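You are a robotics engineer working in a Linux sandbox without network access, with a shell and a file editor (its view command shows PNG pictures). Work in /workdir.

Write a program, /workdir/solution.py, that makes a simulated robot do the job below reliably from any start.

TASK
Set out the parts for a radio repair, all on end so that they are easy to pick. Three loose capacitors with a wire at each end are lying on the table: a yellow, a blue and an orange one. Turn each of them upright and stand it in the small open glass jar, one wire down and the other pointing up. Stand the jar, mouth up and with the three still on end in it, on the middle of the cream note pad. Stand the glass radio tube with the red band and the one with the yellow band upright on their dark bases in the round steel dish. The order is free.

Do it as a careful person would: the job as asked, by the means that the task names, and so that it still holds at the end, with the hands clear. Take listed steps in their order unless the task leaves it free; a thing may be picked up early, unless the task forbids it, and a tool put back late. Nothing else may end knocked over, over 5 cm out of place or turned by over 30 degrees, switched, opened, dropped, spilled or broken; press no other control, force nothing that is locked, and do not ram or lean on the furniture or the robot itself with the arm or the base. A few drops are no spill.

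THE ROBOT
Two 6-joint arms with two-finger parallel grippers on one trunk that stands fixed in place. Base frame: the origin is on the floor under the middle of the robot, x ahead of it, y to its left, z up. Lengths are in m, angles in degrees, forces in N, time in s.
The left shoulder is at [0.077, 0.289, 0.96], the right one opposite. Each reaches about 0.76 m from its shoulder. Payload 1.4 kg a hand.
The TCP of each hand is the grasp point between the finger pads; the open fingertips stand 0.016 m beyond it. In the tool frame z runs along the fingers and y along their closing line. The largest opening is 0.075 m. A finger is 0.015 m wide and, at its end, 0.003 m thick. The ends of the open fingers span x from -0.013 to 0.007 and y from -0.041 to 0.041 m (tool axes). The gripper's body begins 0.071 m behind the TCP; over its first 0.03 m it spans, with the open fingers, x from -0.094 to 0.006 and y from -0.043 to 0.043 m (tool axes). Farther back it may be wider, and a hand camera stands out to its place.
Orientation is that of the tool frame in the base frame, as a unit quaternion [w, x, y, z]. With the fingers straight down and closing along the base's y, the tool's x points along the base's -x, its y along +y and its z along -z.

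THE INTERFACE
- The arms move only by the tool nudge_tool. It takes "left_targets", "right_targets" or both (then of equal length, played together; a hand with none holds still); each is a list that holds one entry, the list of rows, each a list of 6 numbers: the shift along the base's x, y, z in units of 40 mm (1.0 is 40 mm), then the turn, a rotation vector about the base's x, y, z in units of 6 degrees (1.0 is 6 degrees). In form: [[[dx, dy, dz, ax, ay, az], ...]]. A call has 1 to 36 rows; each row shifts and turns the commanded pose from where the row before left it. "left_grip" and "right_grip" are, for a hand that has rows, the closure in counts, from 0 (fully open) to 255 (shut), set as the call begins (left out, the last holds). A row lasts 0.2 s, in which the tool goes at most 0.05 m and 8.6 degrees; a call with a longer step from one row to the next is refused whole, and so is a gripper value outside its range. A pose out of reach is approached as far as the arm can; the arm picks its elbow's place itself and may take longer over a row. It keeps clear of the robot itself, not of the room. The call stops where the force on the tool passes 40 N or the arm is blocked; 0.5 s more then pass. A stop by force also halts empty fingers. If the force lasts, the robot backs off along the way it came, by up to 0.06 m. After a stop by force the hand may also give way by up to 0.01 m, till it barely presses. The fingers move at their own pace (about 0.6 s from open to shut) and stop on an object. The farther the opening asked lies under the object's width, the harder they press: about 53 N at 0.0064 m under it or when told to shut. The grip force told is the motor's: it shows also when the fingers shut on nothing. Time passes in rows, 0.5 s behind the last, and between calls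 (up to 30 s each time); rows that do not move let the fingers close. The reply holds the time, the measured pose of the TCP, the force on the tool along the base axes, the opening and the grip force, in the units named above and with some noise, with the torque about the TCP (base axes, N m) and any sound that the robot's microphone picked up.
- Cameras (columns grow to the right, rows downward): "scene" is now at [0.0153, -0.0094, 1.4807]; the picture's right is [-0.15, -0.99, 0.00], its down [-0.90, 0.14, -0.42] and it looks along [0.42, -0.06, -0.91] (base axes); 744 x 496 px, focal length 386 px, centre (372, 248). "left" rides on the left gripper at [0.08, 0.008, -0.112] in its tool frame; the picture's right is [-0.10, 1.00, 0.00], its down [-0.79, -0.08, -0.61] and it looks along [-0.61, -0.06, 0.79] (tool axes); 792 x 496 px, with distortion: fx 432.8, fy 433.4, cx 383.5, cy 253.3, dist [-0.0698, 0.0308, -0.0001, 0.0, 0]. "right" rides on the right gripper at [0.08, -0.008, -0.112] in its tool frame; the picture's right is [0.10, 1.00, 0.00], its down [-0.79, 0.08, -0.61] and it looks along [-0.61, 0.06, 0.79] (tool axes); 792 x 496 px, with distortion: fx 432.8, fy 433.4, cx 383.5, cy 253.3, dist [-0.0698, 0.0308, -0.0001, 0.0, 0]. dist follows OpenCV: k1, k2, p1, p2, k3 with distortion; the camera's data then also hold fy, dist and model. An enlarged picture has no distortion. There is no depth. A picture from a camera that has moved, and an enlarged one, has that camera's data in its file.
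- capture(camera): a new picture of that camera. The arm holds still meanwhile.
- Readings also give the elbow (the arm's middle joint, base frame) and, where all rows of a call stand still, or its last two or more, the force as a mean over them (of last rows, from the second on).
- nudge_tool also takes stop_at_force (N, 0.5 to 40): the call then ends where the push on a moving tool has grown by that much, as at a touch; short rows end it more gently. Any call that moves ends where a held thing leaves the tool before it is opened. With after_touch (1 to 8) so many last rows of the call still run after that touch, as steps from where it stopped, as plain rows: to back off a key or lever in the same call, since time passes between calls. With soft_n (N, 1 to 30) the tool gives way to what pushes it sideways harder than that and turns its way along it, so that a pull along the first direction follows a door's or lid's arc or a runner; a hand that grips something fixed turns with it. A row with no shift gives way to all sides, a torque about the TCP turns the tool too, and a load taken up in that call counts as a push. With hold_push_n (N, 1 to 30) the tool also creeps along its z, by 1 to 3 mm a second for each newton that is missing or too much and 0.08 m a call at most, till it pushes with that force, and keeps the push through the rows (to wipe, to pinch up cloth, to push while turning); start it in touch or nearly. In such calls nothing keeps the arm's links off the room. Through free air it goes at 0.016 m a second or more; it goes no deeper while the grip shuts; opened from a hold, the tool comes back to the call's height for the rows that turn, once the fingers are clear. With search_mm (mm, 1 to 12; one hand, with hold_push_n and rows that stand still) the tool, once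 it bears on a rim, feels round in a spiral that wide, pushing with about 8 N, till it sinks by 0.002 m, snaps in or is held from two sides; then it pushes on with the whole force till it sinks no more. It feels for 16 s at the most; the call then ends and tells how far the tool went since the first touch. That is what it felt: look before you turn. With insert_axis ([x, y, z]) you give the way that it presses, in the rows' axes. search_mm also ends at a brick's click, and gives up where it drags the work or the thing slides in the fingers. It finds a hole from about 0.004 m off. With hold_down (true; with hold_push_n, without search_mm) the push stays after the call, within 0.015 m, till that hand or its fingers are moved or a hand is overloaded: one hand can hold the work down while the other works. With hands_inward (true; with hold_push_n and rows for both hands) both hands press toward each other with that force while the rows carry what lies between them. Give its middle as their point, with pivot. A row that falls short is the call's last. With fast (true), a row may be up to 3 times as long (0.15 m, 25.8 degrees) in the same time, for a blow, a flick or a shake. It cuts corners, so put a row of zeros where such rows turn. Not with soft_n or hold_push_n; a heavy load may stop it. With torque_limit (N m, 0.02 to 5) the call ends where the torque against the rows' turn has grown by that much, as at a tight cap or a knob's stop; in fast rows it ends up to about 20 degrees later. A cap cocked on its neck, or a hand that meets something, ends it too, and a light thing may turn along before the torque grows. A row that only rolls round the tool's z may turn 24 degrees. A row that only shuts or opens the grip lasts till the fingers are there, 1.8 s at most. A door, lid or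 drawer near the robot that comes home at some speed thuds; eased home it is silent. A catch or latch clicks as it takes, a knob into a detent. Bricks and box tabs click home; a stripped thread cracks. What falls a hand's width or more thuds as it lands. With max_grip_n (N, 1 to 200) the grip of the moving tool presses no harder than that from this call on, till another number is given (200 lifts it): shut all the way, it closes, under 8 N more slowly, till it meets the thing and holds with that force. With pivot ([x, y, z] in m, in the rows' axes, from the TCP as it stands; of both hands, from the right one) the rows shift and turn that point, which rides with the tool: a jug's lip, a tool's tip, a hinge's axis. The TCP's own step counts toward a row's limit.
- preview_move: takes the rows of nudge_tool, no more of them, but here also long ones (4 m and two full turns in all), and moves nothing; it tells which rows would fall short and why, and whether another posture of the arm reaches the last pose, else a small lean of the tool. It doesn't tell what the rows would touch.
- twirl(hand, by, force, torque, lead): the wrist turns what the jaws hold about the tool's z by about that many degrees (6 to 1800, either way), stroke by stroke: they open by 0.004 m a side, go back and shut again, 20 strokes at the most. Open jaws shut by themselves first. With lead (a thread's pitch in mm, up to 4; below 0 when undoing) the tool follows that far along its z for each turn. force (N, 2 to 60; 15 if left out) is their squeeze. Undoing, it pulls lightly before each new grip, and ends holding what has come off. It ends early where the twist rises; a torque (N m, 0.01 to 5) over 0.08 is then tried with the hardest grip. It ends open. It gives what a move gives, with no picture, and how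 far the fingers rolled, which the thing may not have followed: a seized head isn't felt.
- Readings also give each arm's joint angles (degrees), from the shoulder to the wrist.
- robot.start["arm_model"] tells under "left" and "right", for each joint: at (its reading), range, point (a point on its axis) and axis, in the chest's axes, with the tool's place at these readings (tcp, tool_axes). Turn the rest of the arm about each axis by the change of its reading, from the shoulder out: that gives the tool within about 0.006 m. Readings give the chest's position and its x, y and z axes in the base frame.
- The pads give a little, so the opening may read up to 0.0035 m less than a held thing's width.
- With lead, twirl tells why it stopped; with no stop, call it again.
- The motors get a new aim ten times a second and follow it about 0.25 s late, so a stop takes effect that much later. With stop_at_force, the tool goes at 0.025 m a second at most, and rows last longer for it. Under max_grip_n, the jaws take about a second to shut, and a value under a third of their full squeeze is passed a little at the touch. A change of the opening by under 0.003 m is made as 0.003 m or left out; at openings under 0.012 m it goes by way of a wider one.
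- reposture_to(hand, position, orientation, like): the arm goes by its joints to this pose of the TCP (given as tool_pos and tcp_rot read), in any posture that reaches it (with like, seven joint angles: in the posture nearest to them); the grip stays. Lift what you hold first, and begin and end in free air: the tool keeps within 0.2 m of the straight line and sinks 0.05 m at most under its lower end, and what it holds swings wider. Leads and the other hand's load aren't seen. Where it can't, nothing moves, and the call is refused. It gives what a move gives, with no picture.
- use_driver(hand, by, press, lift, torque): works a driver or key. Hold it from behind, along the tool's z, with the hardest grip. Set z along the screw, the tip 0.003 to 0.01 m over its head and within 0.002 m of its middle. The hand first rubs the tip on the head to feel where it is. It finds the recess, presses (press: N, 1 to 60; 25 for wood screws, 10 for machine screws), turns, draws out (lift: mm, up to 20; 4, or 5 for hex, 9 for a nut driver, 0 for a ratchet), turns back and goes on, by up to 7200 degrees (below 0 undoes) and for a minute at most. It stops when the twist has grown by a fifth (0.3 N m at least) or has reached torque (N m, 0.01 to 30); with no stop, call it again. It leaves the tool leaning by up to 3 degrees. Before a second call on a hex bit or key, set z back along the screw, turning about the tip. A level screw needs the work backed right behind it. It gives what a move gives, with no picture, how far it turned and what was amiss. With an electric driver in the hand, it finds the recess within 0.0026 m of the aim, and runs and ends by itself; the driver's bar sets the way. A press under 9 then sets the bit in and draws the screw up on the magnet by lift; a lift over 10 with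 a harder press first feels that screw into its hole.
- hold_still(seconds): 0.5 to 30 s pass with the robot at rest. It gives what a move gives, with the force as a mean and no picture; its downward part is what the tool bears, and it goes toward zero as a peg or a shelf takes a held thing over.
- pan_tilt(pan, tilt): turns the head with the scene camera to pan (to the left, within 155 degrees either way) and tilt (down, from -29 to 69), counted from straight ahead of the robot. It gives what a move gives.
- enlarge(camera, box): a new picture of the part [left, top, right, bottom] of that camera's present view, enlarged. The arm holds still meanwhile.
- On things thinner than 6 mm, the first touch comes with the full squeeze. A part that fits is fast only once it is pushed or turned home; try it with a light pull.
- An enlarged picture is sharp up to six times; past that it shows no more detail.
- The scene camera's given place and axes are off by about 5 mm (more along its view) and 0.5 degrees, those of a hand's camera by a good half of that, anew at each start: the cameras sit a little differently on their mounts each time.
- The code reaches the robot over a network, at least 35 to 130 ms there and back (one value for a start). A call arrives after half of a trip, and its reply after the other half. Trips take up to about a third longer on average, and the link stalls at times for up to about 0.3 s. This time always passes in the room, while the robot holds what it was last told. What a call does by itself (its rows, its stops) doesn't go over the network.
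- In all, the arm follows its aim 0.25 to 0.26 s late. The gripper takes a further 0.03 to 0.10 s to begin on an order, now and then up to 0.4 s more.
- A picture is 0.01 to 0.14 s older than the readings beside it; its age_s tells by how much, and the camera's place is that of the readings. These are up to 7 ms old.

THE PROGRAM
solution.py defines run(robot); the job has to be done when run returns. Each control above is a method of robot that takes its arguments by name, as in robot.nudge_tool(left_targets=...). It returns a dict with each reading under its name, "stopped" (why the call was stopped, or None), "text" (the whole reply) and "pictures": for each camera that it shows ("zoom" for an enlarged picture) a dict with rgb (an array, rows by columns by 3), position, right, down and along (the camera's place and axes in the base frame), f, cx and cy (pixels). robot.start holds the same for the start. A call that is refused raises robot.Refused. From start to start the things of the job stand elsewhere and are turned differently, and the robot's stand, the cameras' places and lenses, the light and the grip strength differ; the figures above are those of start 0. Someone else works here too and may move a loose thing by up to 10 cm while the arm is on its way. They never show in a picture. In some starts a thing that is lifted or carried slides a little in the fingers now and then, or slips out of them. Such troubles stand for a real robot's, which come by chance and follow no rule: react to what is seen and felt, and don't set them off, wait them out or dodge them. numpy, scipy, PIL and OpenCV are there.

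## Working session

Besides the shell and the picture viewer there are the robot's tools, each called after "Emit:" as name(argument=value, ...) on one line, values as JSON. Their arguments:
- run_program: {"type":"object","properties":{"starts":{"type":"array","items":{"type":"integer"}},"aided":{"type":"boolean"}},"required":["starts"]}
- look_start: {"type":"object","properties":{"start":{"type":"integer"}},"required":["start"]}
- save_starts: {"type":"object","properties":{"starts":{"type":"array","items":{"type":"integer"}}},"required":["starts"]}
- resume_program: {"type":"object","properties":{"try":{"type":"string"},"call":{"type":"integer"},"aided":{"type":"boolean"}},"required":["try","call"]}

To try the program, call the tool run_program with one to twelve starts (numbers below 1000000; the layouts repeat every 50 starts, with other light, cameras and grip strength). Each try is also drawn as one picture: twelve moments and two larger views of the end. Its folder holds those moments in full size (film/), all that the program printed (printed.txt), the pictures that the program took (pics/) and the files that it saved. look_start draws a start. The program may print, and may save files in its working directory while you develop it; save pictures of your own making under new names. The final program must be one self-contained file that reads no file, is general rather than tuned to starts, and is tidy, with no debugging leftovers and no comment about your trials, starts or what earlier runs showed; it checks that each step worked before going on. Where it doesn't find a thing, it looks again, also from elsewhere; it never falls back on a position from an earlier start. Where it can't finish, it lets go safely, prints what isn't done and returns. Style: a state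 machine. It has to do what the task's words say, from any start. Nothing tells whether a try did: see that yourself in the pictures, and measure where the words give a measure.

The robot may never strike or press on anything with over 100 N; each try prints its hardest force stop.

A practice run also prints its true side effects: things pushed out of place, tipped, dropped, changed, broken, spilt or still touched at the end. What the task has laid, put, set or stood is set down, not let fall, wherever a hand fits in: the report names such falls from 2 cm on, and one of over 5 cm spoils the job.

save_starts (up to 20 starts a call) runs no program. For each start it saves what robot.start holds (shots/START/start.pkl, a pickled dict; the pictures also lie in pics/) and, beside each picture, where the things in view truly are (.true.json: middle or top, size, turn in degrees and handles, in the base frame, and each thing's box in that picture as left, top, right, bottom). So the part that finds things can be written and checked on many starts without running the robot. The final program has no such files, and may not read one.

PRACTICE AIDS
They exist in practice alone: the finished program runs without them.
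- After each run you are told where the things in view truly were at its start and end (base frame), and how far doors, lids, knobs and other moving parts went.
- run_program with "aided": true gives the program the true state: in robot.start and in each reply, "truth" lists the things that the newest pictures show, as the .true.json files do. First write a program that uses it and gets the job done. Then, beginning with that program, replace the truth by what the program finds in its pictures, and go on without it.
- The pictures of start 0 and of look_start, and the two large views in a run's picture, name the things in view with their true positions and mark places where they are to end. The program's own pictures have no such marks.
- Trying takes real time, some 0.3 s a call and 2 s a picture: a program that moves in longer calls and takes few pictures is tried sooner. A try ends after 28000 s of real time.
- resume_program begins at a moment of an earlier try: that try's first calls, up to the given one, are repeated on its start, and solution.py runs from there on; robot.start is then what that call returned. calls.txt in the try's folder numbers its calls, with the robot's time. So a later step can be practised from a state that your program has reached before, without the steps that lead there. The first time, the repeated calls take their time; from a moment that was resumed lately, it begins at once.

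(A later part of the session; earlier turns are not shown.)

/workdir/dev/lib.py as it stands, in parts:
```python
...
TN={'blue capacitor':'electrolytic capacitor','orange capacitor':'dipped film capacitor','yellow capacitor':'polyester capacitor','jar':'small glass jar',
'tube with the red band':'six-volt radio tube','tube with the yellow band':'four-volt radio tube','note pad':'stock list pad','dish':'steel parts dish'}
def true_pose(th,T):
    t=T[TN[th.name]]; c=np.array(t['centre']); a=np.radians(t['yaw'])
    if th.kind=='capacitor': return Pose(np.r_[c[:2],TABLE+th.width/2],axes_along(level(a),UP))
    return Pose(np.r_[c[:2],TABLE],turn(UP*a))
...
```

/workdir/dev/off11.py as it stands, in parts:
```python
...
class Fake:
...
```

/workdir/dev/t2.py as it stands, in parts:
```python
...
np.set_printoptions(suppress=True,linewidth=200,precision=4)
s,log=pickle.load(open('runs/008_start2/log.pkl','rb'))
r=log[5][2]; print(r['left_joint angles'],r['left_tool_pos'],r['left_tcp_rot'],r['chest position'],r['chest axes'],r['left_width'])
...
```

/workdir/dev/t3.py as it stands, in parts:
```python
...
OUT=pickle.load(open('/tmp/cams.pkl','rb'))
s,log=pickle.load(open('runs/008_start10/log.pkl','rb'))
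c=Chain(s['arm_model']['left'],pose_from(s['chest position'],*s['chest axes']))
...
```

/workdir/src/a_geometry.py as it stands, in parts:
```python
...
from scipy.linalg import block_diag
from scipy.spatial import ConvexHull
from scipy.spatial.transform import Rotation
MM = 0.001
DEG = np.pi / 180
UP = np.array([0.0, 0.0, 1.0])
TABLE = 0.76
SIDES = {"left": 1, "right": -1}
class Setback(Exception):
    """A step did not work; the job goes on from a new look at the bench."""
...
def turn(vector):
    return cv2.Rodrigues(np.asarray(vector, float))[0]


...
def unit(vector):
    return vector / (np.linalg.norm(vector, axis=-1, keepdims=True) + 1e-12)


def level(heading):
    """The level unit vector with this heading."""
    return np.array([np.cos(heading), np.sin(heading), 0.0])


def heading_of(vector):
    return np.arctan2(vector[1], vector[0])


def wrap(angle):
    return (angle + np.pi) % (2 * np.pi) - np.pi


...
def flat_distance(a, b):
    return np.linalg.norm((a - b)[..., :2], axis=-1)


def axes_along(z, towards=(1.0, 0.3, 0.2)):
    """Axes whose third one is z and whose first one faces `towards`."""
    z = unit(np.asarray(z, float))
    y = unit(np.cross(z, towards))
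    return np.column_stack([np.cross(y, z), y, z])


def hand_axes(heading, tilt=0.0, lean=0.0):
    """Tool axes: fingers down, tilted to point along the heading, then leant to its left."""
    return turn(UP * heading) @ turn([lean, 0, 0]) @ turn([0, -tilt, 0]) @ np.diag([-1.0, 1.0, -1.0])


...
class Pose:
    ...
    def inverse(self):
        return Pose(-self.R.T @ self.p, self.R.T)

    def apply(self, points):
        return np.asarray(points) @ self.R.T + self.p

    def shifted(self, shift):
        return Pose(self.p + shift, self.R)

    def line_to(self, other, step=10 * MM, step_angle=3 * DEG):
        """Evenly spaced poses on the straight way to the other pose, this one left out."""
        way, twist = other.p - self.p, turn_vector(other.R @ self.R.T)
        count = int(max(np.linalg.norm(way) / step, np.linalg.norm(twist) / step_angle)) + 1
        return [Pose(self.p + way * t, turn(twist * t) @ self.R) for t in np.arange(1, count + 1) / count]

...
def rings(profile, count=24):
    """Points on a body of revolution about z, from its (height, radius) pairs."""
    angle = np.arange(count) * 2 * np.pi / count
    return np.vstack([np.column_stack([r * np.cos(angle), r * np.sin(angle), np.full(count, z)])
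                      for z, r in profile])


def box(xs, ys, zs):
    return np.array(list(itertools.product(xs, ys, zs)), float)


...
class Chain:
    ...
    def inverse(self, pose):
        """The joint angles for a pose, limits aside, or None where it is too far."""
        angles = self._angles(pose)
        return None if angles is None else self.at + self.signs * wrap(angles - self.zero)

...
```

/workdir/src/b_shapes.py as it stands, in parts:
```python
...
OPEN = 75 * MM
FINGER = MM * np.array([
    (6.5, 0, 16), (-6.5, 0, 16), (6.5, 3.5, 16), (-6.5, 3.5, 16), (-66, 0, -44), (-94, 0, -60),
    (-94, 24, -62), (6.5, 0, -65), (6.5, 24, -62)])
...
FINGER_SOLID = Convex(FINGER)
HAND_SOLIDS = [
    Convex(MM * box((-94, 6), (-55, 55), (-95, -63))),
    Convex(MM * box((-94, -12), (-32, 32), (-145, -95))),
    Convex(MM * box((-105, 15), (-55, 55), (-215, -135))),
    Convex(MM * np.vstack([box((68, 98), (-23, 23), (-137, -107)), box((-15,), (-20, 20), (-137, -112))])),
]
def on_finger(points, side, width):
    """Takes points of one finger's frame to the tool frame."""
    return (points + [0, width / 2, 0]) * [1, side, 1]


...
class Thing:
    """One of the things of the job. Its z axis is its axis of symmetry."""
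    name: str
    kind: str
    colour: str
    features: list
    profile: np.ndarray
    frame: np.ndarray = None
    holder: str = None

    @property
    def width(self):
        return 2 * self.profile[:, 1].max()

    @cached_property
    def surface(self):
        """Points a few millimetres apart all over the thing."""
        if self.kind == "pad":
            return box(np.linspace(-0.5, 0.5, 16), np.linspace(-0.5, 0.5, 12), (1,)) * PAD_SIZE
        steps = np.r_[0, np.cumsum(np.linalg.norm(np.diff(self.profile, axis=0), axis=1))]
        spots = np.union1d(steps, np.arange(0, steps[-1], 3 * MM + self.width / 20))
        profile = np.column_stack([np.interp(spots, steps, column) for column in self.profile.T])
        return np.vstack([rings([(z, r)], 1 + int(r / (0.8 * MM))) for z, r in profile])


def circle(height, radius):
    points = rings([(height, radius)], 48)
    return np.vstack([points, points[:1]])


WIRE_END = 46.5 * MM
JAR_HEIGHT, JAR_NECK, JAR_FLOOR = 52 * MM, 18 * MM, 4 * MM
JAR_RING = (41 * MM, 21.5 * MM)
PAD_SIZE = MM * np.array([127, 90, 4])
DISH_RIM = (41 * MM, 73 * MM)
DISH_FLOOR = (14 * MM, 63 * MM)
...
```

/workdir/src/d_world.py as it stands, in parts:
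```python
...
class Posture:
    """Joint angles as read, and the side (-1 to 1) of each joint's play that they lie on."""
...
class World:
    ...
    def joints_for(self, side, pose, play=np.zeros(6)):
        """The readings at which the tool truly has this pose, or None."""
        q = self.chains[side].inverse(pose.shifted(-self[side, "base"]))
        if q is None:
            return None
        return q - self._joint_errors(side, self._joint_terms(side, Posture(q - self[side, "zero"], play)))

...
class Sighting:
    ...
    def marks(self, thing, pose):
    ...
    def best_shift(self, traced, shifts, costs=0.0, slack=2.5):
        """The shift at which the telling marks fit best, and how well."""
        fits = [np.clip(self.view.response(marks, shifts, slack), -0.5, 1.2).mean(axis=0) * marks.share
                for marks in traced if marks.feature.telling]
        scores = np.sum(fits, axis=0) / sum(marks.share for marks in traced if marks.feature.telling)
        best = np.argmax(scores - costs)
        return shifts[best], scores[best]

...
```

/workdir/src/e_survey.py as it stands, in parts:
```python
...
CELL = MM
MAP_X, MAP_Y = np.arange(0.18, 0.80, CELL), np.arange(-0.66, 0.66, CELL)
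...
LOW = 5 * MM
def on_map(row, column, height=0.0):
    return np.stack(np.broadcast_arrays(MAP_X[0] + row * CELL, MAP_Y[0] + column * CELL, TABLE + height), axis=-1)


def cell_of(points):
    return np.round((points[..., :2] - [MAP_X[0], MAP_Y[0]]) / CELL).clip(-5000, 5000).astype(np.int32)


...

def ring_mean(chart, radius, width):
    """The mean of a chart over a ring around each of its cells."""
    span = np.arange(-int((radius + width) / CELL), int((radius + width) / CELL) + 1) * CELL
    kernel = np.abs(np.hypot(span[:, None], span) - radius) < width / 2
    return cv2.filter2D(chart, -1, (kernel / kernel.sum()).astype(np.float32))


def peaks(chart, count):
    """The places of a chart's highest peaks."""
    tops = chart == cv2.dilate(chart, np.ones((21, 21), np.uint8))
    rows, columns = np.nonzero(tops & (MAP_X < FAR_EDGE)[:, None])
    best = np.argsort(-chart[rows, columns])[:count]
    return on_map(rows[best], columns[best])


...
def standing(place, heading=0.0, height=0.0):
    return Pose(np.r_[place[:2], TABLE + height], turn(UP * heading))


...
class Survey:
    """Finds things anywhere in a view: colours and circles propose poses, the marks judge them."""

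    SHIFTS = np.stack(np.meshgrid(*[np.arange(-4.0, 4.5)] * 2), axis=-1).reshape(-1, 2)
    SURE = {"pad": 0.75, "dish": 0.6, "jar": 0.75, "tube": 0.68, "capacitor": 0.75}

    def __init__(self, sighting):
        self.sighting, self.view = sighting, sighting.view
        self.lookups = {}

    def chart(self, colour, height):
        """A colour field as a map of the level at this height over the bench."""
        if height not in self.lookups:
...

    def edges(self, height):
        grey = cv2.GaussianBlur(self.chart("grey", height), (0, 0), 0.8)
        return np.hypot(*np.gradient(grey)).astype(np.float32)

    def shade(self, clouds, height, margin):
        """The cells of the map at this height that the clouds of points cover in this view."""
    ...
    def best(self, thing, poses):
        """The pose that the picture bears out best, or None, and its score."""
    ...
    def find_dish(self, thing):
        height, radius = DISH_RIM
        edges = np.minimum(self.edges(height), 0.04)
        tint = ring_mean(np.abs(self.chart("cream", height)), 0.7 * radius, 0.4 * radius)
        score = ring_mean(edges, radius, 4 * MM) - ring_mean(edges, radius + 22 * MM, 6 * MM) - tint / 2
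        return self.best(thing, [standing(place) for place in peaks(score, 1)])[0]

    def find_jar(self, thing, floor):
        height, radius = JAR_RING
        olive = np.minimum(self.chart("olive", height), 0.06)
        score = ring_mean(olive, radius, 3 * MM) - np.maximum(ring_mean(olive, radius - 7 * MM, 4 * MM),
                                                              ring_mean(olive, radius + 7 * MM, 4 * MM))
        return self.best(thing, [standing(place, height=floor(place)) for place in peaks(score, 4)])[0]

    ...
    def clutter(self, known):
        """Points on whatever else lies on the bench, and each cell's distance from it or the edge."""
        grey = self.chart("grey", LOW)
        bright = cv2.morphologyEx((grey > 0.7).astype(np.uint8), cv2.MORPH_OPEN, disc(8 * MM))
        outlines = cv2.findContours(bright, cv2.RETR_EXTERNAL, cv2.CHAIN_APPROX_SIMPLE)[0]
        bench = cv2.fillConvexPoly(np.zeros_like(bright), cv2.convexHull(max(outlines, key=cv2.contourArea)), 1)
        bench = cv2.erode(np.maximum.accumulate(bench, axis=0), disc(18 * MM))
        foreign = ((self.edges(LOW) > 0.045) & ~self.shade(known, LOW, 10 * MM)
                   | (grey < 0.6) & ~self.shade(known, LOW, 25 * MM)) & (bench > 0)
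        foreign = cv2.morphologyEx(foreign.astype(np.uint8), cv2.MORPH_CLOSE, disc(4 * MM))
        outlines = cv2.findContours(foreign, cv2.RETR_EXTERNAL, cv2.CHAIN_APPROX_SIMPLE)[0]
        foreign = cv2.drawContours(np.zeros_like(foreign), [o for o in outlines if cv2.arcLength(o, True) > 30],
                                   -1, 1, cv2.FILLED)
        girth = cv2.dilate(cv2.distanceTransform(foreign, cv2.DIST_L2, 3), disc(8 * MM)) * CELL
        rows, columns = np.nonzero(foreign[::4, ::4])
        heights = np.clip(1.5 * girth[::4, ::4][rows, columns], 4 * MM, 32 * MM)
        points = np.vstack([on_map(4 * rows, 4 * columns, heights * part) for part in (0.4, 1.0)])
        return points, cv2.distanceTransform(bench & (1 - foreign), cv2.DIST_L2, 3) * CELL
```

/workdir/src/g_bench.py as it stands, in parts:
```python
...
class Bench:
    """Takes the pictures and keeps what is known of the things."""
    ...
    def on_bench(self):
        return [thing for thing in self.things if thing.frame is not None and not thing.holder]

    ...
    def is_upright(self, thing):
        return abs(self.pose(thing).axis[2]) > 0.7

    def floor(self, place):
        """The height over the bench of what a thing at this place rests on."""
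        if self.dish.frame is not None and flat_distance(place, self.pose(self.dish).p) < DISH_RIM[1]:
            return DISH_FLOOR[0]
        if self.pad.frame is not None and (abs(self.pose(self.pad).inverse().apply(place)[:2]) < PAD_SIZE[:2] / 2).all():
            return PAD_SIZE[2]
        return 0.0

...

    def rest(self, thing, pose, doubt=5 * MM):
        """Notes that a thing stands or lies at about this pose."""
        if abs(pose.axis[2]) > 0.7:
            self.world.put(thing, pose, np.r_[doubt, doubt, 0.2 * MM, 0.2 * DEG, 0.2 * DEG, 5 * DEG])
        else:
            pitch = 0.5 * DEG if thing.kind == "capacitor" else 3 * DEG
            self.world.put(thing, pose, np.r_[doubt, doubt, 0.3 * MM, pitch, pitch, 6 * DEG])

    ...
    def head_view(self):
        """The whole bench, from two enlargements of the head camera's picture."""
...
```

View /workdir/v.png

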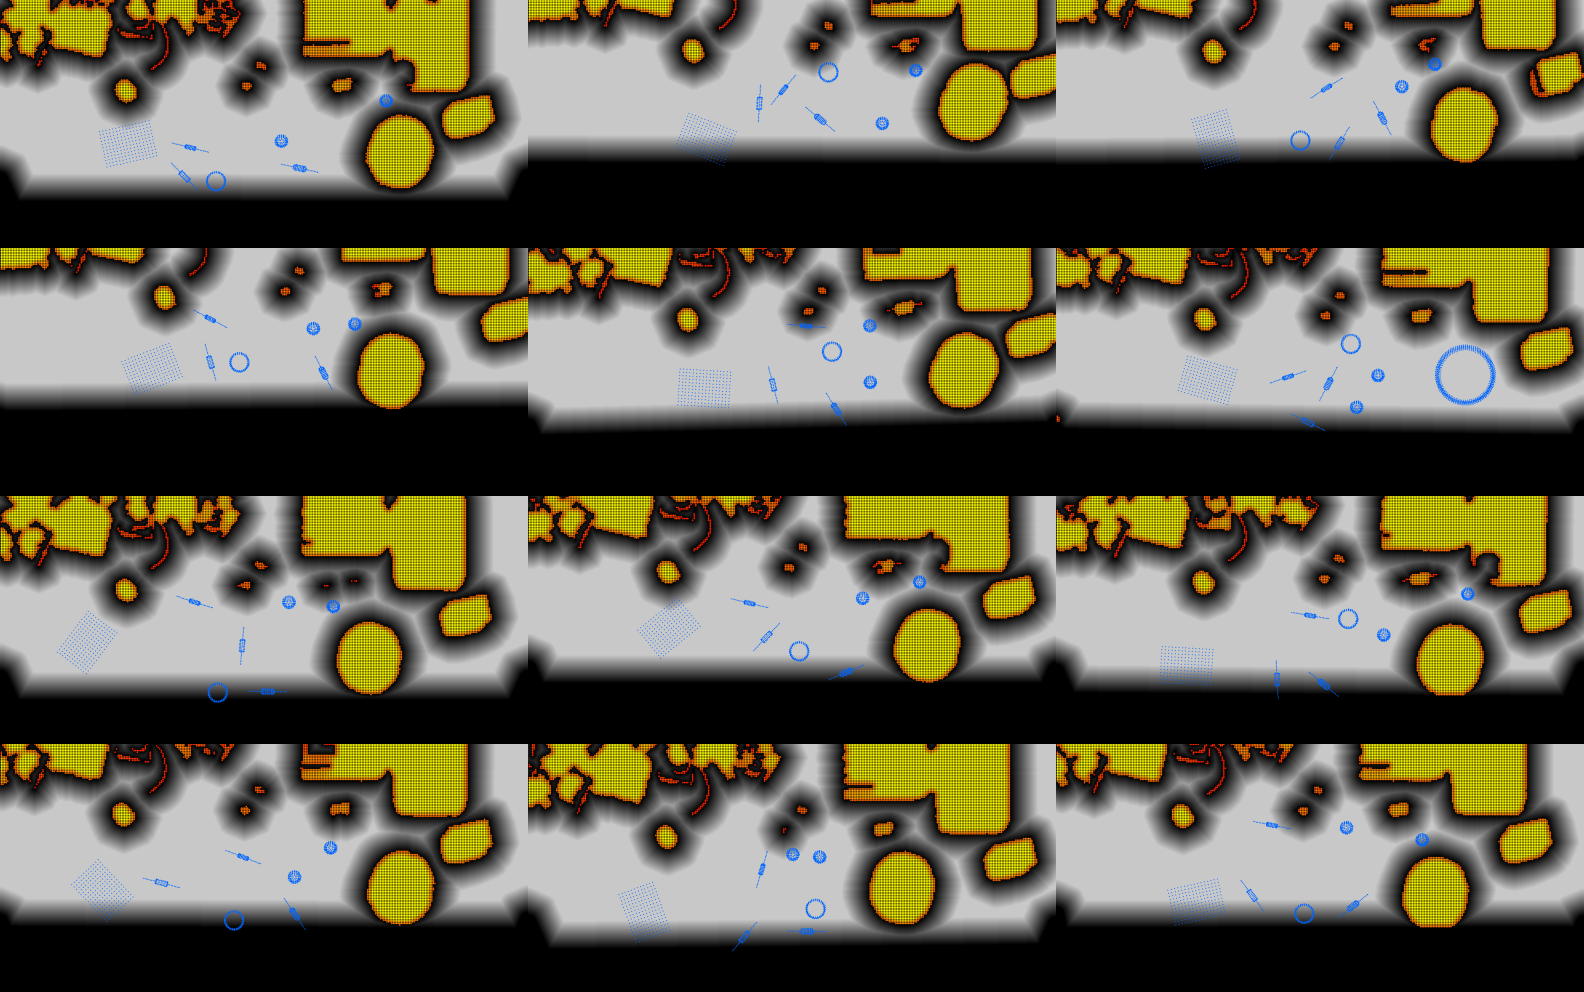

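```bash
cd /workdir && cat > dev/t5.py <<'E'
__name__='x'; exec(open('/workdir/dev/off11.py').read())
np.set_printoptions(precision=3)
for run in ['runs/008_start2','runs/008_start8','runs/008_start1']:
    r=Fake(run); b=Bench(r); sg=b.head_view(); sv=Survey(sg); height,radius=DISH_RIM
    edges=np.minimum(sv.edges(height),.04); tint=ring_mean(np.abs(sv.chart("cream", height)), 0.7 * radius, 0.4 * radius)
    score=ring_mean(edges,radius,4*MM)-ring_mean(edges,radius+22*MM,6*MM)-tint/2
    print(true_pose(b.dish,r.T).p)
    for p in peaks(score,3):
        tr=sg.marks(b.dish,standing(p)); print(p,score[tuple(cell_of(p))],tr and sg.best_shift(tr,sv.SHIFTS,slack=1.8),tr and tr[0].share)
E
python3 dev/t5.py; grep -n "dish" src/b_shapes.py
```

```text
[ 0.492 -0.35   0.76 ]
[ 0.651 -0.432  0.76 ] 0.006566044 (array([-4., -2.]), np.float64(0.4340692460536957)) 1.0
[ 0.485 -0.358  0.76 ] 0.00571765 (array([1., 0.]), np.float64(0.9033607840538025)) 1.0
[0.387 0.562 0.76 ] 0.004871101 (array([-2.,  0.]), np.float64(0.18837624788284302)) 0.9166666666666666
[ 0.418 -0.265  0.76 ]
[0.381 0.558 0.76 ] 0.00404103 (array([4., 1.]), np.float64(0.20831777155399323)) 0.9166666666666666
[0.439 0.105 0.76 ] 0.003927093 (array([0., 0.]), np.float64(0.29395732283592224)) 1.0
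[ 0.659 -0.383  0.76 ] 0.0036125933 (array([-3., -3.]), np.float64(0.44651758670806885)) 1.0
[ 0.41  -0.318  0.76 ]
[ 0.316 -0.423  0.76 ] 0.0053022234 (array([-1., -1.]), np.float64(0.27253374457359314)) 0.9166666666666666
[0.315 0.257 0.76 ] 0.004822907 (array([-1., -1.]), np.float64(0.4219566285610199)) 0.8958333333333334
[ 0.495 -0.208  0.76 ] 0.004811361 (array([0., 1.]), np.float64(0.3290124535560608)) 1.0
109:    dish_profile = MM * np.array([(14, 63), (42, 71), (42, 75), (0, 67)])
110:    dish_rim = Feature("rim", "grey", 0.15, circle(*DISH_RIM), doubt=1.5 * MM)
119:        Thing("dish", "dish", "grey", [dish_rim], dish_profile),
```

```bash
cd /workdir && python3 - <<'E'
s=open('src/e_survey.py').read()
s=s.replace('''def ring_mean(chart, radius, width):
    """The mean of a chart over a ring around each of its cells."""
    span = np.arange(-int((radius + width) / CELL), int((radius + width) / CELL) + 1) * CELL
    kernel = np.abs(np.hypot(span[:, None], span) - radius) < width / 2
    return cv2.filter2D(chart, -1, (kernel / kernel.sum()).astype(np.float32))
''','''def ring_mean(chart, radius, width, weight=np.ones_like):
    """The mean of a chart over a ring around each of its cells, weighted by the bearing."""
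    span = np.arange(-int((radius + width) / CELL), int((radius + width) / CELL) + 1) * CELL
    ring = np.abs(np.hypot(span[:, None], span) - radius) < width / 2
    kernel = ring * weight(np.arctan2(span, span[:, None])) / ring.sum()
    return cv2.filter2D(chart.astype(np.float32), -1, kernel.astype(np.float32))
''')
s=s.replace('''    def edges(self, height):
        grey = cv2.GaussianBlur(self.chart("grey", height), (0, 0), 0.8)
        return np.hypot(*np.gradient(grey)).astype(np.float32)
''','''    def edges(self, height):
        """The strength and the bearing of the change of brightness."""
        along_x, along_y = np.gradient(cv2.GaussianBlur(self.chart("grey", height), (0, 0), 0.8))
        return np.hypot(along_x, along_y), np.arctan2(along_y, along_x)
''')
a=s.index("        edges = np.minimum(self.edges(height), 0.04)"); b=s.index("    def find_jar")
s=s[:a]+'''        strength, bearing = self.edges(height)
        score = sum(ring_mean(np.minimum(strength, 0.03) * wave(2 * bearing), radius, 5 * MM,
                              lambda angle, wave=wave: wave(2 * angle)) for wave in (np.cos, np.sin))
        return self.best(thing, [standing(place) for place in peaks(score, 1)])[0]

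'''+s[b:]
s=s.replace("(self.edges(LOW) > 0.045)","(self.edges(LOW)[0] > 0.045)")
s=s.replace('''foreign[::4, ::4])
        heights = np.clip(1.5 * girth[::4, ::4][rows, columns], 4 * MM, 32 * MM)
        points = np.vstack([on_map(4 * rows, 4 * columns, heights * part) for part in (0.4, 1.0)])
        return points,''','''foreign[::4, ::4])
        heights = np.clip(1.5 * girth[::4, ::4][rows, columns], 4 * MM, 32 * MM)
        return on_map(4 * rows, 4 * columns, heights),''')
open('src/e_survey.py','w').write(s)
s=open('dev/t5.py').read()
a=s.index("    edges=np"); b=s.index("    print(true")
s=s[:a]+'''    strength,bearing=sv.edges(height); score = sum(ring_mean(np.minimum(strength, 0.03) * wave(2 * bearing), radius, 5 * MM, lambda angle, wave=wave: wave(2 * angle)) for wave in (np.cos, np.sin))
'''+s[b:]
open('dev/t5.py','w').write(s)
E
python3 dev/t5.py; python3 dev/off11.py
```

```text
[ 0.492 -0.35   0.76 ]
[ 0.486 -0.358  0.76 ] 0.019701293 (array([1., 1.]), np.float64(0.9214138388633728)) 1.0
[ 0.454 -0.354  0.76 ] 0.015793264 (array([3., 1.]), np.float64(0.5427476763725281)) 1.0
[0.7   0.243 0.76 ] 0.0101893535 (array([-2.,  1.]), np.float64(0.5915387272834778)) 1.0
[ 0.418 -0.265  0.76 ]
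[ 0.42  -0.273  0.76 ] 0.019582001 (array([-1.,  2.]), np.float64(0.8734292387962341)) 1.0
[ 0.393 -0.275  0.76 ] 0.014933978 (array([-2., -1.]), np.float64(0.551210880279541)) 1.0
[0.731 0.432 0.76 ] 0.01130675 (array([ 0., -3.]), np.float64(0.7471323013305665)) 0.8333333333333334
[ 0.41  -0.318  0.76 ]
[ 0.413 -0.323  0.76 ] 0.019637005 (array([-1.,  0.]), np.float64(0.9052636027336121)) 1.0
[ 0.383 -0.32   0.76 ] 0.014563879 (array([0., 1.]), np.float64(0.46949389576911926)) 1.0
[0.686 0.431 0.76 ] 0.0114225205 (array([0., 0.]), np.float64(0.762598991394043)) 1.0
runs/008_start1 [] [4.8 7.2 5.3 5.4 6.7 9.7 4.8 7.7] [0.5 0.4 0.2] 8141 1.3
runs/008_start10 [] [4.6 5.3 5.2 5.3 5.9 7.9 3.5 7.4] [0.2 0.2 0.2] 3771 1.1
runs/008_start11 [] [10.7 11.  12.3 11.6 11.6 12.1 13.4 11.3] [0.6 0.6 0.6] 3620 1.1
runs/008_start14 [] [6.5 8.6 7.1 5.4 8.  9.4 5.2 6.9] [0.3 0.6 0.8] 3545 1.1
runs/008_start18 [] [ 7.5  9.1 11.4 10.4 13.8 11.3  5.9 15.8] [1.3 1.4 0.9] 5934 1.1
runs/008_start2 [] [10.3 12.4 11.7 13.9 12.4 13.7 10.6 14.8] [0.9 0.5 0.5] 6219 1.2
runs/008_start21 [] [6.6 6.9 7.5 7.3 7.5 7.  8.  7.7] [0.1 0.4 0. ] 8897 1.4
runs/008_start26 [] [13.2 12.5 13.5 13.6 12.7 12.4 14.5 13.5] [0.5 0.  0.6] 6635 1.3
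runs/008_start27 [] [12.9 12.6 14.5 13.9 14.4 16.4 13.2 11.9] [0.  0.2 0.6] 8332 1.4
runs/008_start6 [] [2.2 1.6 0.9 2.2 1.7 2.5 2.9 4.1] [0.7 0.6 0.1] 5521 1.2
runs/008_start7 [] [ 9.1  7.5 10.   8.1  9.8  8.9 12.4  7.9] [1.  0.1 0.7] 8714 1.4
runs/008_start8 [] [ 6.8  9.6  7.2  8.1  9.3 11.3  6.2 10.2] [0.5 0.2 0.8] 5782 1.4
```

```bash
cd /workdir && python3 - <<'E'
s=open('src/e_survey.py').read()
s=s.replace('''def peaks(chart, count):
    """The places of a chart's highest peaks."""
    tops = chart == cv2.dilate(chart, np.ones((21, 21), np.uint8))
''','''def peaks(chart, count, least):
    """The places of a chart's highest peaks."""
    tops = (chart == cv2.dilate(chart, np.ones((21, 21), np.uint8))) & (chart > least)
''').replace("peaks(score, 1)","peaks(score, 2, 0.0135)").replace("peaks(score, 4)","peaks(score, 4, 0.005)")
s=s.replace('''        return self.best(thing, [standing(place, height=floor(place)) for place in peaks(score, 4, 0.005)])[0]''',
'''        poses = [standing(place, height=floor(place)) for place in peaks(score, 4, 0.005)]
        return self.best(thing, poses)[0]''').replace('"dish": 0.6,','"dish": 0.7,')
open('src/e_survey.py','w').write(s)
s=open('src/b_shapes.py').read()
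s=s.replace('''    @cached_property
    def surface(self):
        """Points a few millimetres apart all over the thing."""
        if self.kind == "pad":
            return box(np.linspace(-0.5, 0.5, 16), np.linspace(-0.5, 0.5, 12), (1,)) * PAD_SIZE
        steps = np.r_[0, np.cumsum(np.linalg.norm(np.diff(self.profile, axis=0), axis=1))]
        spots = np.union1d(steps, np.arange(0, steps[-1], 3 * MM + self.width / 20))
        profile = np.column_stack([np.interp(spots, steps, column) for column in self.profile.T])
        return np.vstack([rings([(z, r)], 1 + int(r / (0.8 * MM))) for z, r in profile])
''','''    @cached_property
    def sections(self):
        """The profile's (height, radius) pairs, a few millimetres apart."""
        steps = np.r_[0, np.cumsum(np.linalg.norm(np.diff(self.profile, axis=0), axis=1))]
        spots = np.union1d(steps, np.arange(0, steps[-1], 3 * MM + self.width / 20))
        return np.column_stack([np.interp(spots, steps, column) for column in self.profile.T])

    @cached_property
    def surface(self):
        if self.kind == "pad":
            return box(np.linspace(-0.5, 0.5, 16), np.linspace(-0.5, 0.5, 12), (1,)) * PAD_SIZE
        return np.vstack([rings([(z, r)], 1 + int(r / (0.8 * MM))) for z, r in self.sections])

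    def distance(self, points):
        """How far each point, given in the thing's frame, is from it; below zero inside."""
        along = np.abs(points[:, 2:] - self.sections[:, 0])
        across = np.hypot(points[:, :1], points[:, 1:2]) - self.sections[:, 1]
        return np.where(along < 2 * MM, across, np.hypot(along, np.maximum(across, 0))).min(axis=1)
''')
open('src/b_shapes.py','w').write(s)
E
cat > src/h_plan.py <<'E'


# ---------------------------------------------------------------- planning

GRIP_AT = {"capacitor": 6 * MM, "tube": 45 * MM, "jar": 27 * MM}
GAPE = {"capacitor": 18 * MM, "tube": 30 * MM, "jar": 26 * MM}
RELEASE_GAPE = {"capacitor": 9 * MM, "tube": 16 * MM, "jar": 20 * MM}
OVER_ALL = TABLE + 125 * MM
BACK = 45 * MM
FAR = 30 * MM


def hand_corners(width):
    return np.vstack([on_finger(FINGER, side, width) for side in (-1, 1)] + [solid.points for solid in HAND_SOLIDS])


def lowest(pose, points):
    return pose.apply(points)[:, 2].min()


def hand_clearance(pose, width, cloud):
    """How far the gripper is from the nearest point of a cloud, up to FAR."""
    local = pose.inverse().apply(cloud)
    local = local[(np.abs(local - [0, 0, -0.1]) < [0.105 + FAR, 0.062 + FAR, 0.116 + FAR]).all(axis=1)]
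    if not len(local):
        return FAR
    beside = np.column_stack([local[:, 0], np.abs(local[:, 1]) - width / 2, local[:, 2]])
    return min(FAR, FINGER_SOLID.distance(beside).min(), *(solid.distance(local).min() for solid in HAND_SOLIDS))


def thing_clearance(thing, pose, cloud):
    local = pose.inverse().apply(cloud[np.linalg.norm(cloud - pose.p, axis=1) < 0.1 + FAR])
    local = local[np.hypot(local[:, 0], local[:, 1]) < thing.width / 2 + FAR]
    return min(FAR, thing.distance(local).min()) if len(local) else FAR


def backed(pose, distance):
    return pose.shifted(-pose.axis * distance)


@dataclass(frozen=True)
class Grasp:
    """A way to take a thing. On a lying one the heading counts from the way its axis points."""
    side: str
    thing: Thing
    heading: float
    tilt: float
    lean: float = 0.0
    lying: bool = False

    @property
    def opening(self):
        return min(OPEN, self.thing.width + GAPE[self.thing.kind])

    def held_pose(self, pose):
        """The thing's pose, a capacitor's axis pointing to the end that is to go up."""
        if self.thing.kind == "capacitor" and np.cos(self.heading) > 0:
            return Pose(pose.p, pose.R @ np.diag([1.0, -1.0, -1.0]))
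        return pose

    def tool_pose(self, pose):
        spot = self.held_pose(pose).apply(UP * GRIP_AT[self.thing.kind])
        if not self.lying:
            return Pose(spot, hand_axes(self.heading, self.tilt, self.lean))
        axes = hand_axes(heading_of(pose.axis) + self.heading, self.tilt, self.lean)
        depth = min(self.thing.width / 2, 12 * MM)
        tool = Pose(spot - axes @ [2 * MM, 0, 12 * MM], axes)
        tips = np.vstack([on_finger(FINGER[:4], side, self.thing.width) for side in (-1, 1)])
        return tool.shifted(UP * (spot[2] - depth - lowest(tool, tips)))

    def in_hand(self, tool, pose):
        """Where the thing comes to lie in the tool frame when the fingers close on it."""
        held = tool.inverse() @ self.held_pose(pose)
        axis = unit(held.axis * [1, 0, 1])
        spot = held.apply(UP * GRIP_AT[self.thing.kind]) * [1, 0, 1]
        return Pose(spot - axis * GRIP_AT[self.thing.kind], axes_along(axis, (0, 1, 0)))


@dataclass(frozen=True)
class Placing:
    """Where the tool lets a thing go, and from how far above it comes down."""
    tool: Pose
    rise: float
    score: float
    base: Thing = None


class Planner:
    """Chooses grasps, places and paths that the arms can reach and that keep clear of all else."""

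    def __init__(self, bench):
        self.bench, self.world = bench, bench.world

    def cloud(self, near=None, without=()):
        parts = [self.bench.cloud(thing) for thing in self.bench.on_bench() if thing not in without]
        cloud = np.vstack([self.bench.clutter] + parts)
        return cloud if near is None else cloud[flat_distance(cloud, near) < 0.3]

    def bearing(self, side, place):
        return heading_of(place - self.bench.chains[side].points[0])

    def room(self, side, *poses):
        """How far from their limits the joints stay in these poses; below zero out of reach."""
        least = np.inf
        for pose in poses:
            q = self.world.joints_for(side, pose)
            least = min(least, -1.0 if q is None else self.bench.chains[side].room(q))
            if least < 0:
                break
        return least

    # -- grasps

    def _grasp_choices(self, side, thing, any_way):
        """Grasps, each with a cost for how far it is from the best way to hold the thing."""
        pose = self.bench.pose(thing)
        if self.bench.is_upright(thing):
            for off, tilt in itertools.product(range(-90, 91, 15), (20, 30, 40, 48, 56)):
                yield (Grasp(side, thing, self.bearing(side, pose.p) + off * DEG, tilt * DEG),
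                       abs(tilt - 32) / 60 + abs(off) / 300)
            return
        ends = (0, 180) if thing.kind == "capacitor" or any_way else (180,)
        tilts = (0, 15, 30, 45) if any_way else (35, 40, 46)
        skews = (0, -15, 15, -28, 28) if any_way else (0, -12, 12)
        for end, tilt, skew, lean in itertools.product(ends, tilts, skews, (0, -8, 8, -16, 16)):
            yield (Grasp(side, thing, (end + skew) * DEG, tilt * DEG, lean * DEG, lying=True),
                   abs(tilt - 40) / 100 + abs(skew) / 30 + (lean / 15) ** 2)

    def grasps(self, side, thing, any_way=False):
        """The grasps that can be made, with their scores, the best first."""
        pose = self.bench.pose(thing)
        others, own = self.cloud(pose.p, [thing, self.bench.pad]), self.bench.cloud(thing)
        rated = []
        for grasp, cost in self._grasp_choices(side, thing, any_way):
            tool = grasp.tool_pose(pose)
            sweep = [tool, backed(tool, BACK / 2), backed(tool, BACK), tool.shifted(UP * 30 * MM)]
            room = self.room(side, *sweep)
            if room < 2 * DEG or lowest(tool, HAND_SOLIDS[-1].points) < TABLE + 12 * MM:
                continue
            clear = min(hand_clearance(spot, grasp.opening, others) for spot in sweep)
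            if clear > 2 * MM and hand_clearance(tool, grasp.opening, own) > 0:
                rated.append((min(clear / (12 * MM), 1.2) + min(room / (30 * DEG), 0.5) - cost, grasp))
        return sorted(rated, key=lambda pair: -pair[0])

    # -- places

    def _spun(self, side, held, place, axis, spins):
        """The reachable tool poses that bring the held thing's origin and axis there."""
        axes, from_thing = axes_along(axis, UP if abs(axis[2]) < 0.7 else (1, 0, 0)), held.inverse()
        for spin in spins:
            tool = Pose(place, axes @ turn(UP * spin * DEG)) @ from_thing
            if tool.axis[2] < -0.3:
                room = self.room(side, tool)
                if room > DEG:
                    yield tool, min(room / (30 * DEG), 0.5)

    def _set_down(self, side, thing, held, spots, base=None, rise=20 * MM):
        """The best way to set a thing down at one of the spots: (origin, axis, cost)."""
        cloud = self.cloud(spots[0][0] if base else None, [thing, self.bench.pad] + self.bench.riders(thing))
        opening, best = min(OPEN, thing.width + RELEASE_GAPE[thing.kind]), None
        for place, axis, cost in spots:
            near = cloud[flat_distance(cloud, place) < 0.3]
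            spins = range(0, 360, 15) if abs(axis[2]) > 0.7 else (90, 270)
            for tool, ease in self._spun(side, held, place, axis, spins):
                sweep = [tool, tool.shifted(UP * rise / 2), tool.shifted(UP * rise), backed(tool, BACK)]
                if self.room(side, *sweep[2:]) < 0 or lowest(tool, hand_corners(opening)[18:]) < TABLE + 10 * MM:
                    continue
                clear = min(thing_clearance(thing, tool @ held, near),
                            *(hand_clearance(spot, opening, near) for spot in sweep))
                score = (min(clear / (12 * MM), 1.2) + ease - cost
                         - 0.1 * abs(wrap(heading_of(tool.axis) - self.bearing(side, place))))
                if clear > 3 * MM and (best is None or score > best.score):
                    best = Placing(tool, rise, score, base)
        return best

    def on_pad(self, side, thing, held):
        middle = self.bench.pose(self.bench.pad).apply(UP * PAD_SIZE[2])
        return self._set_down(side, thing, held, [(middle, UP, 0.0)], self.bench.pad)

    def in_dish(self, side, thing, held):
        middle = self.bench.pose(self.bench.dish).p + UP * DISH_FLOOR[0]
        outward = self.bearing(side, middle)
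        spots = [(middle + level(outward + off * DEG) * 27 * MM, UP, abs(off) / 400) for off in range(-180, 180, 30)]
        return self._set_down(side, thing, held, spots, self.bench.dish, rise=45 * MM)

    def in_jar(self, side, thing, held, quick=False):
        """Leaning a little to the rim, beside those that are in already, and as low as the hand fits."""
        jar = self.bench.jar
        middle, glass = self.bench.pose(jar).p + UP * JAR_FLOOR, self.bench.cloud(jar)
        inmates = [other for other in self.bench.riders(jar) if other is not thing]
        wires = np.vstack([np.zeros((0, 3))] + [self.bench.cloud(other) for other in inmates])
        around = self.cloud(middle, [thing, jar, self.bench.pad] + inmates)
        opening, best = thing.width + RELEASE_GAPE[thing.kind], None
        for azimuth in np.arange(0, 360, 120 if quick else 20) * DEG:
            axis = unit(UP + level(azimuth) * np.tan(7 * DEG))
            place = middle + level(azimuth) * 2.5 * MM + axis * WIRE_END
            for tool, ease in self._spun(side, held, place, axis, range(0, 360, 15)):
                drop = next((drop for drop in np.arange(1.5, 19, 1.5) * MM
                             if hand_clearance(tool.shifted(UP * drop), opening, glass) > 3 * MM), None)
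                if drop is None:
                    continue
                tool, rise = tool.shifted(UP * drop), 62 * MM - drop
                sweep = [tool.shifted(UP * lift) for lift in np.linspace(0, rise, 6)]
                if self.room(side, sweep[-1]) < 0 or lowest(tool, hand_corners(opening)) < TABLE + 10 * MM:
                    continue
                clear = hand_clearance(tool, opening, around)
                gap = min(min(hand_clearance(spot, opening, wires) for spot in sweep),
                          min(thing_clearance(thing, spot @ held, wires[wires[:, 2] > middle[2] + 20 * MM])
                              for spot in sweep[:3]) + 2 * MM)
                away = abs(wrap(azimuth - heading_of(tool.axis)))
                score = (min(clear / (12 * MM), 1.0) + min(gap / (4 * MM), 1.8) + ease - drop / (25 * MM)
                         - 0.25 * abs(away - 60 * DEG))
                if clear > 4 * MM and (best is None or score > best.score):
                    best = Placing(tool, rise, score, jar)
        return best

    def at_goal(self, side, thing, held, quick=False):
        if thing.kind == "capacitor":
            return self.in_jar(side, thing, held, quick)
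        return (self.in_dish if thing.kind == "tube" else self.on_pad)(side, thing, held)

    def goal_of(self, thing):
        return {"capacitor": self.bench.jar, "tube": self.bench.dish, "jar": self.bench.pad}[thing.kind]

    def finisher(self, thing):
        """The arm that stands nearer to where the thing is to go."""
        return "left" if self.bench.pose(self.goal_of(thing)).p[1] > 0 else "right"

    def on_free_spot(self, side, thing, held):
        """A free place on the bench from which the finishing arm can take the thing well."""
        finisher = self.finisher(thing)
        shoulder = self.bench.chains[finisher].points[0]
        rows, columns = np.nonzero(self.bench.room[::15, ::15] > 45 * MM)
        places = on_map(15 * rows, 15 * columns)
        known = np.vstack([self.bench.cloud(other) for other in self.bench.on_bench() if other is not thing])
        space = cKDTree(known[:, :2]).query(places[:, :2])[0]
        costs = (np.abs(flat_distance(places, shoulder) - 0.42) / 0.1 - np.minimum(space, 0.1) / 0.05
                 + np.maximum(flat_distance(places, self.bench.chains[side].points[0]) - 0.45, 0) / 0.1)
        costs[(space < 45 * MM) | (flat_distance(places, shoulder) > 0.56)] = np.inf
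        spots = []
        for index in np.argsort(costs)[:60:4]:
            place, cost = places[index], costs[index] + 2
            if np.isinf(cost) or self.bench.floor(place):
                continue
            outward = self.bearing(finisher, place)
            if thing.kind != "capacitor":
                spots.append((place, UP, cost))
            if thing.kind == "capacitor" or abs(held.axis[2]) < 0.75:
                spots += [(place + UP * thing.width / 2, level(outward + (180 + off) * DEG),
                           cost + min(abs(off), 180 - abs(off)) / 100 + (thing.kind != "capacitor"))
                          for off in (0, -25, 25, -50, 50) + (180, -155, 155, -130, 130) * (thing.kind == "capacitor")]
        return self._set_down(side, thing, held, spots) if spots else None

    def choose_grasp(self, thing):
        """A grasp from which the thing can be brought to its goal, or else to a better place."""
        pose, finisher = self.bench.pose(thing), self.finisher(thing)
        sides = sorted(SIDES, key=lambda side: side != finisher)
        direct = []
        for side in sides:
            tried = set()
            for score, grasp in self.grasps(side, thing):
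                if grasp.tilt not in tried:
                    tried.add(grasp.tilt)
                    if self.at_goal(side, thing, grasp.in_hand(grasp.tool_pose(pose), pose), quick=True):
                        direct.append((score, grasp))
                        break
            if direct and direct[-1][0] > 0.6:
                return direct[-1][1], True
        direct = max(direct, key=lambda pair: pair[0], default=(-np.inf, None))
        detours = sorted((pair for side in sides for pair in self.grasps(side, thing, any_way=True)[:3]),
                         key=lambda pair: -pair[0])
        for score, grasp in detours:
            if score > direct[0] + 0.5 and self.on_free_spot(grasp.side, thing, grasp.in_hand(grasp.tool_pose(pose), pose)):
                return grasp, False
        return direct[1], True

    # -- paths

    def vantage(self, side, place, choices):
        """A pose over all things from which the hand's camera sees a place: the first choice in reach."""
        for heading, tilt, lean in choices:
            axes = hand_axes(heading, tilt, lean)
            tool = Pose(place + axes[:, 0] * 25 * MM, axes)
            tool = backed(tool, (OVER_ALL - lowest(tool, hand_corners(OPEN))) / -tool.axis[2] + MM)
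            if self.room(side, tool) > 2 * DEG and tool.p[0] > 0.2:
                return tool
        return None

    def _line(self, side, start, end):
        path = [self.world.joints_for(side, spot) for spot in start.line_to(end, 15 * MM, 5 * DEG)]
        reachable = all(q is not None and self.bench.chains[side].room(q) > -3 * DEG for q in path)
        return path if reachable else None

    def _swing(self, side, start, end):
        first, last = self.world.joints_for(side, start), self.world.joints_for(side, end)
        if first is None or last is None:
            return None
        return list(np.linspace(first, last, 2 + int(np.abs(last - first).max() / (3 * DEG)))[1:])

    def _raised(self, side, pose, height):
        """The pose lifted to a height, and drawn in as far as the arm needs for that."""
        if height <= pose.p[2]:
            return pose
        inward = -level(self.bearing(side, pose.p))
        for pull in np.linspace(0, 1, 5) * (height - pose.p[2]):
            raised = pose.shifted(UP * (height - pose.p[2]) + inward * pull)
            if self.room(side, raised) > 0:
                return raised
        return None

    def path(self, arm, goal, high=False):
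        """Joint angles to a pose: up, across and down, as low as is clear, or over all things."""
        side, start = arm.side, arm.pose
        thing = next((thing for thing in self.bench.things if thing.holder == side), None)
        cloud = self.cloud(without=[self.bench.pad])
        corners = hand_corners(arm.width)

        def clearance(pose):
            gaps = [hand_clearance(pose, arm.width, cloud), lowest(pose, corners) - TABLE]
            if thing:
                held = pose @ self.world.pose(thing)
                gaps += [thing_clearance(thing, held, cloud), lowest(held, thing.surface) - TABLE]
            return min(gaps)

        def is_clear(path, margin, floor=0.0):
            poses = (self.world.tool(side, Posture(q, np.zeros(6))) for q in path)
            return all(clearance(pose) > margin and lowest(pose, corners) > floor for pose in poses)

        at_ends = min(clearance(start), clearance(goal), 12 * MM) - 2 * MM
        for height in min(start.p[2], goal.p[2]) + np.arange(0, 0.3, 0.02):
            first, last = self._raised(side, start, height), self._raised(side, goal, height)
            if first is None or last is None:
                continue
            up, down = self._line(side, start, first), self._line(side, last, goal)
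            if up is None or down is None or not is_clear(down, at_ends):
                continue
            short = np.linalg.norm(last.p - first.p) < 0.15
            for across in (self._line(side, first, last), self._swing(side, first, last)):
                if across and is_clear(across, at_ends if short else 12 * MM, (OVER_ALL - 5 * MM) * high):
                    return up + across + down
        raise Setback(f"no clear path for the {side} arm")
E
sed -i 's/^from scipy.spatial import ConvexHull/from scipy.spatial import ConvexHull, cKDTree/' src/a_geometry.py
python3 - <<'E'
s=open('/workdir/src/g_bench.py').read()
s=s.replace('''    def rest(self, thing''','''    def riders(self, thing):
        """What goes along when this thing is moved."""
        return [other for other in self.capacitors if thing is self.jar and self.in_jar(other)]

    def rest(self, thing''')
open('/workdir/src/g_bench.py','w').write(s)
E
cat > dev/plan1.py <<'E'
exec(open('/workdir/dev/lib.py').read())
import json
class Fake:
    def __init__(s,i):
        s.start=pickle.load(open(f'shots/{i}/start.pkl','rb')); s.T={}
        for c in('scene','left','right'):
            s.T.update({t['name']:t for t in json.load(open(f'shots/{i}/pics/000_{c}.true.json'))['things']})
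def setup(i):
    r=Fake(i); b=Bench(r)
    dflt={'note pad':(.45,.3),'dish':(.45,-.33)}
    for t in b.things:
        if TN[t.name] in r.T: b.rest(t,true_pose(t,r.T))
        elif t.name in dflt: b.rest(t,standing(np.array(dflt[t.name])))
    pts=[]
    for n,t in r.T.items():
        if n not in TN.values() and 'centre' in t:
            sz=np.array(t['size']); sz[0]=.03 if sz[0]==.093 else sz[0]
            pts.append(Pose(np.array(t['centre']),turn(UP*t['yaw']*DEG)).apply(box(np.linspace(-.5,.5,9),np.linspace(-.5,.5,5),(.5,))*sz))
    b.clutter=np.vstack(pts); free=np.ones((len(MAP_X),len(MAP_Y)),np.uint8); c=cell_of(b.clutter); c=c[(c[:,0]<len(MAP_X))]; free[c[:,0],c[:,1]]=0
    edge=r.T['jar lid']['centre'][0]-.33 if 'jar lid' in r.T else .32
    free[MAP_X<edge+.018]=0; free[MAP_X>.7]=0; b.room=cv2.distanceTransform(free,cv2.DIST_L2,3)*CELL
    return r,b
if __name__=='__main__':
  for i in range(int(sys.argv[1]),int(sys.argv[2])):
    r,b=setup(i); pl=Planner(b); o=[]; t0=time.time()
    for th in b.tubes+[b.jar]+[b.capacitors[k] for k in(1,0,2)]:
        if th.frame is None or pl.goal_of(th).frame is None: o.append('?'); continue
        for k in range(3):
            g,direct=pl.choose_grasp(th)
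            if g is None: o.append('FAIL '+th.name+str(np.round(b.pose(th).p[:2],2).tolist())); break
            pose=b.pose(th); held=g.in_hand(g.tool_pose(pose),pose); P=(pl.at_goal if direct else pl.on_free_spot)(g.side,th,held)
            sc=[s for s,x in pl.grasps(g.side,th,not direct) if x==g][0]
            o.append('%s%s%s t%d l%d %.1f/%.1f'%('' if direct else 'MOVE ',th.colour[0],g.side[0].upper(),g.tilt/DEG,g.lean/DEG,sc,P.score))
            new=P.tool@held
            if direct and th.kind=='capacitor':
                tip=new.apply(-UP*WIRE_END); drop=tip[2]-b.pose(b.jar).p[2]-JAR_FLOOR; o[-1]+=' d%.0f h%d'%(drop*1e3,heading_of(P.tool.axis)/DEG); ax=unit(UP+unit(new.axis*[1,1,0])*.19); new=Pose(tip-UP*drop+ax*WIRE_END,axes_along(ax))
            b.rest(th,new)
            if direct: break
    print(i,' | '.join(o),'%.0fs'%(time.time()-t0),flush=True)
E
export OMP_NUM_THREADS=1 OPENBLAS_NUM_THREADS=1; python3 dev/plan1.py 0 15 > /tmp/a.txt 2>&1 & python3 dev/plan1.py 15 30 > /tmp/b.txt 2>&1; wait; cat /tmp/a.txt /tmp/b.txt
```

```text
0 rR t29 l0 1.7/1.7 | yR t29 l0 1.7/1.3 | oL t40 l0 1.6/1.7 | oL t46 l-8 1.3/2.9 d9 h-98 | bL t40 l0 1.3/1.7 d12 h-92 | yL t40 l0 1.7/1.3 d11 h-95 3s
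Traceback (most recent call last):
  File "/workdir/dev/plan1.py", line 25, in <module>
    r,b=setup(i); pl=Planner(b); o=[]; t0=time.time()
        ~~~~~^^^
  File "/workdir/dev/plan1.py", line 17, in setup
    sz=np.array(t['size']); sz[0]=.03 if sz[0]==.093 else sz[0]
                ~^^^^^^^^
KeyError: 'size'
15 rR t29 l0 1.6/1.7 | yR t29 l0 1.7/1.3 | oL t29 l0 1.7/1.7 | oL t40 l0 1.7/2.9 d11 h80 | bL t40 l0 1.7/2.2 d12 h71 | yL t40 l0 1.7/1.4 d12 h-59 3s
Traceback (most recent call last):
  File "/workdir/dev/plan1.py", line 25, in <module>
    r,b=setup(i); pl=Planner(b); o=[]; t0=time.time()
        ~~~~~^^^
  File "/workdir/dev/plan1.py", line 17, in setup
    sz=np.array(t['size']); sz[0]=.03 if sz[0]==.093 else sz[0]
                ~^^^^^^^^
KeyError: 'size'
```

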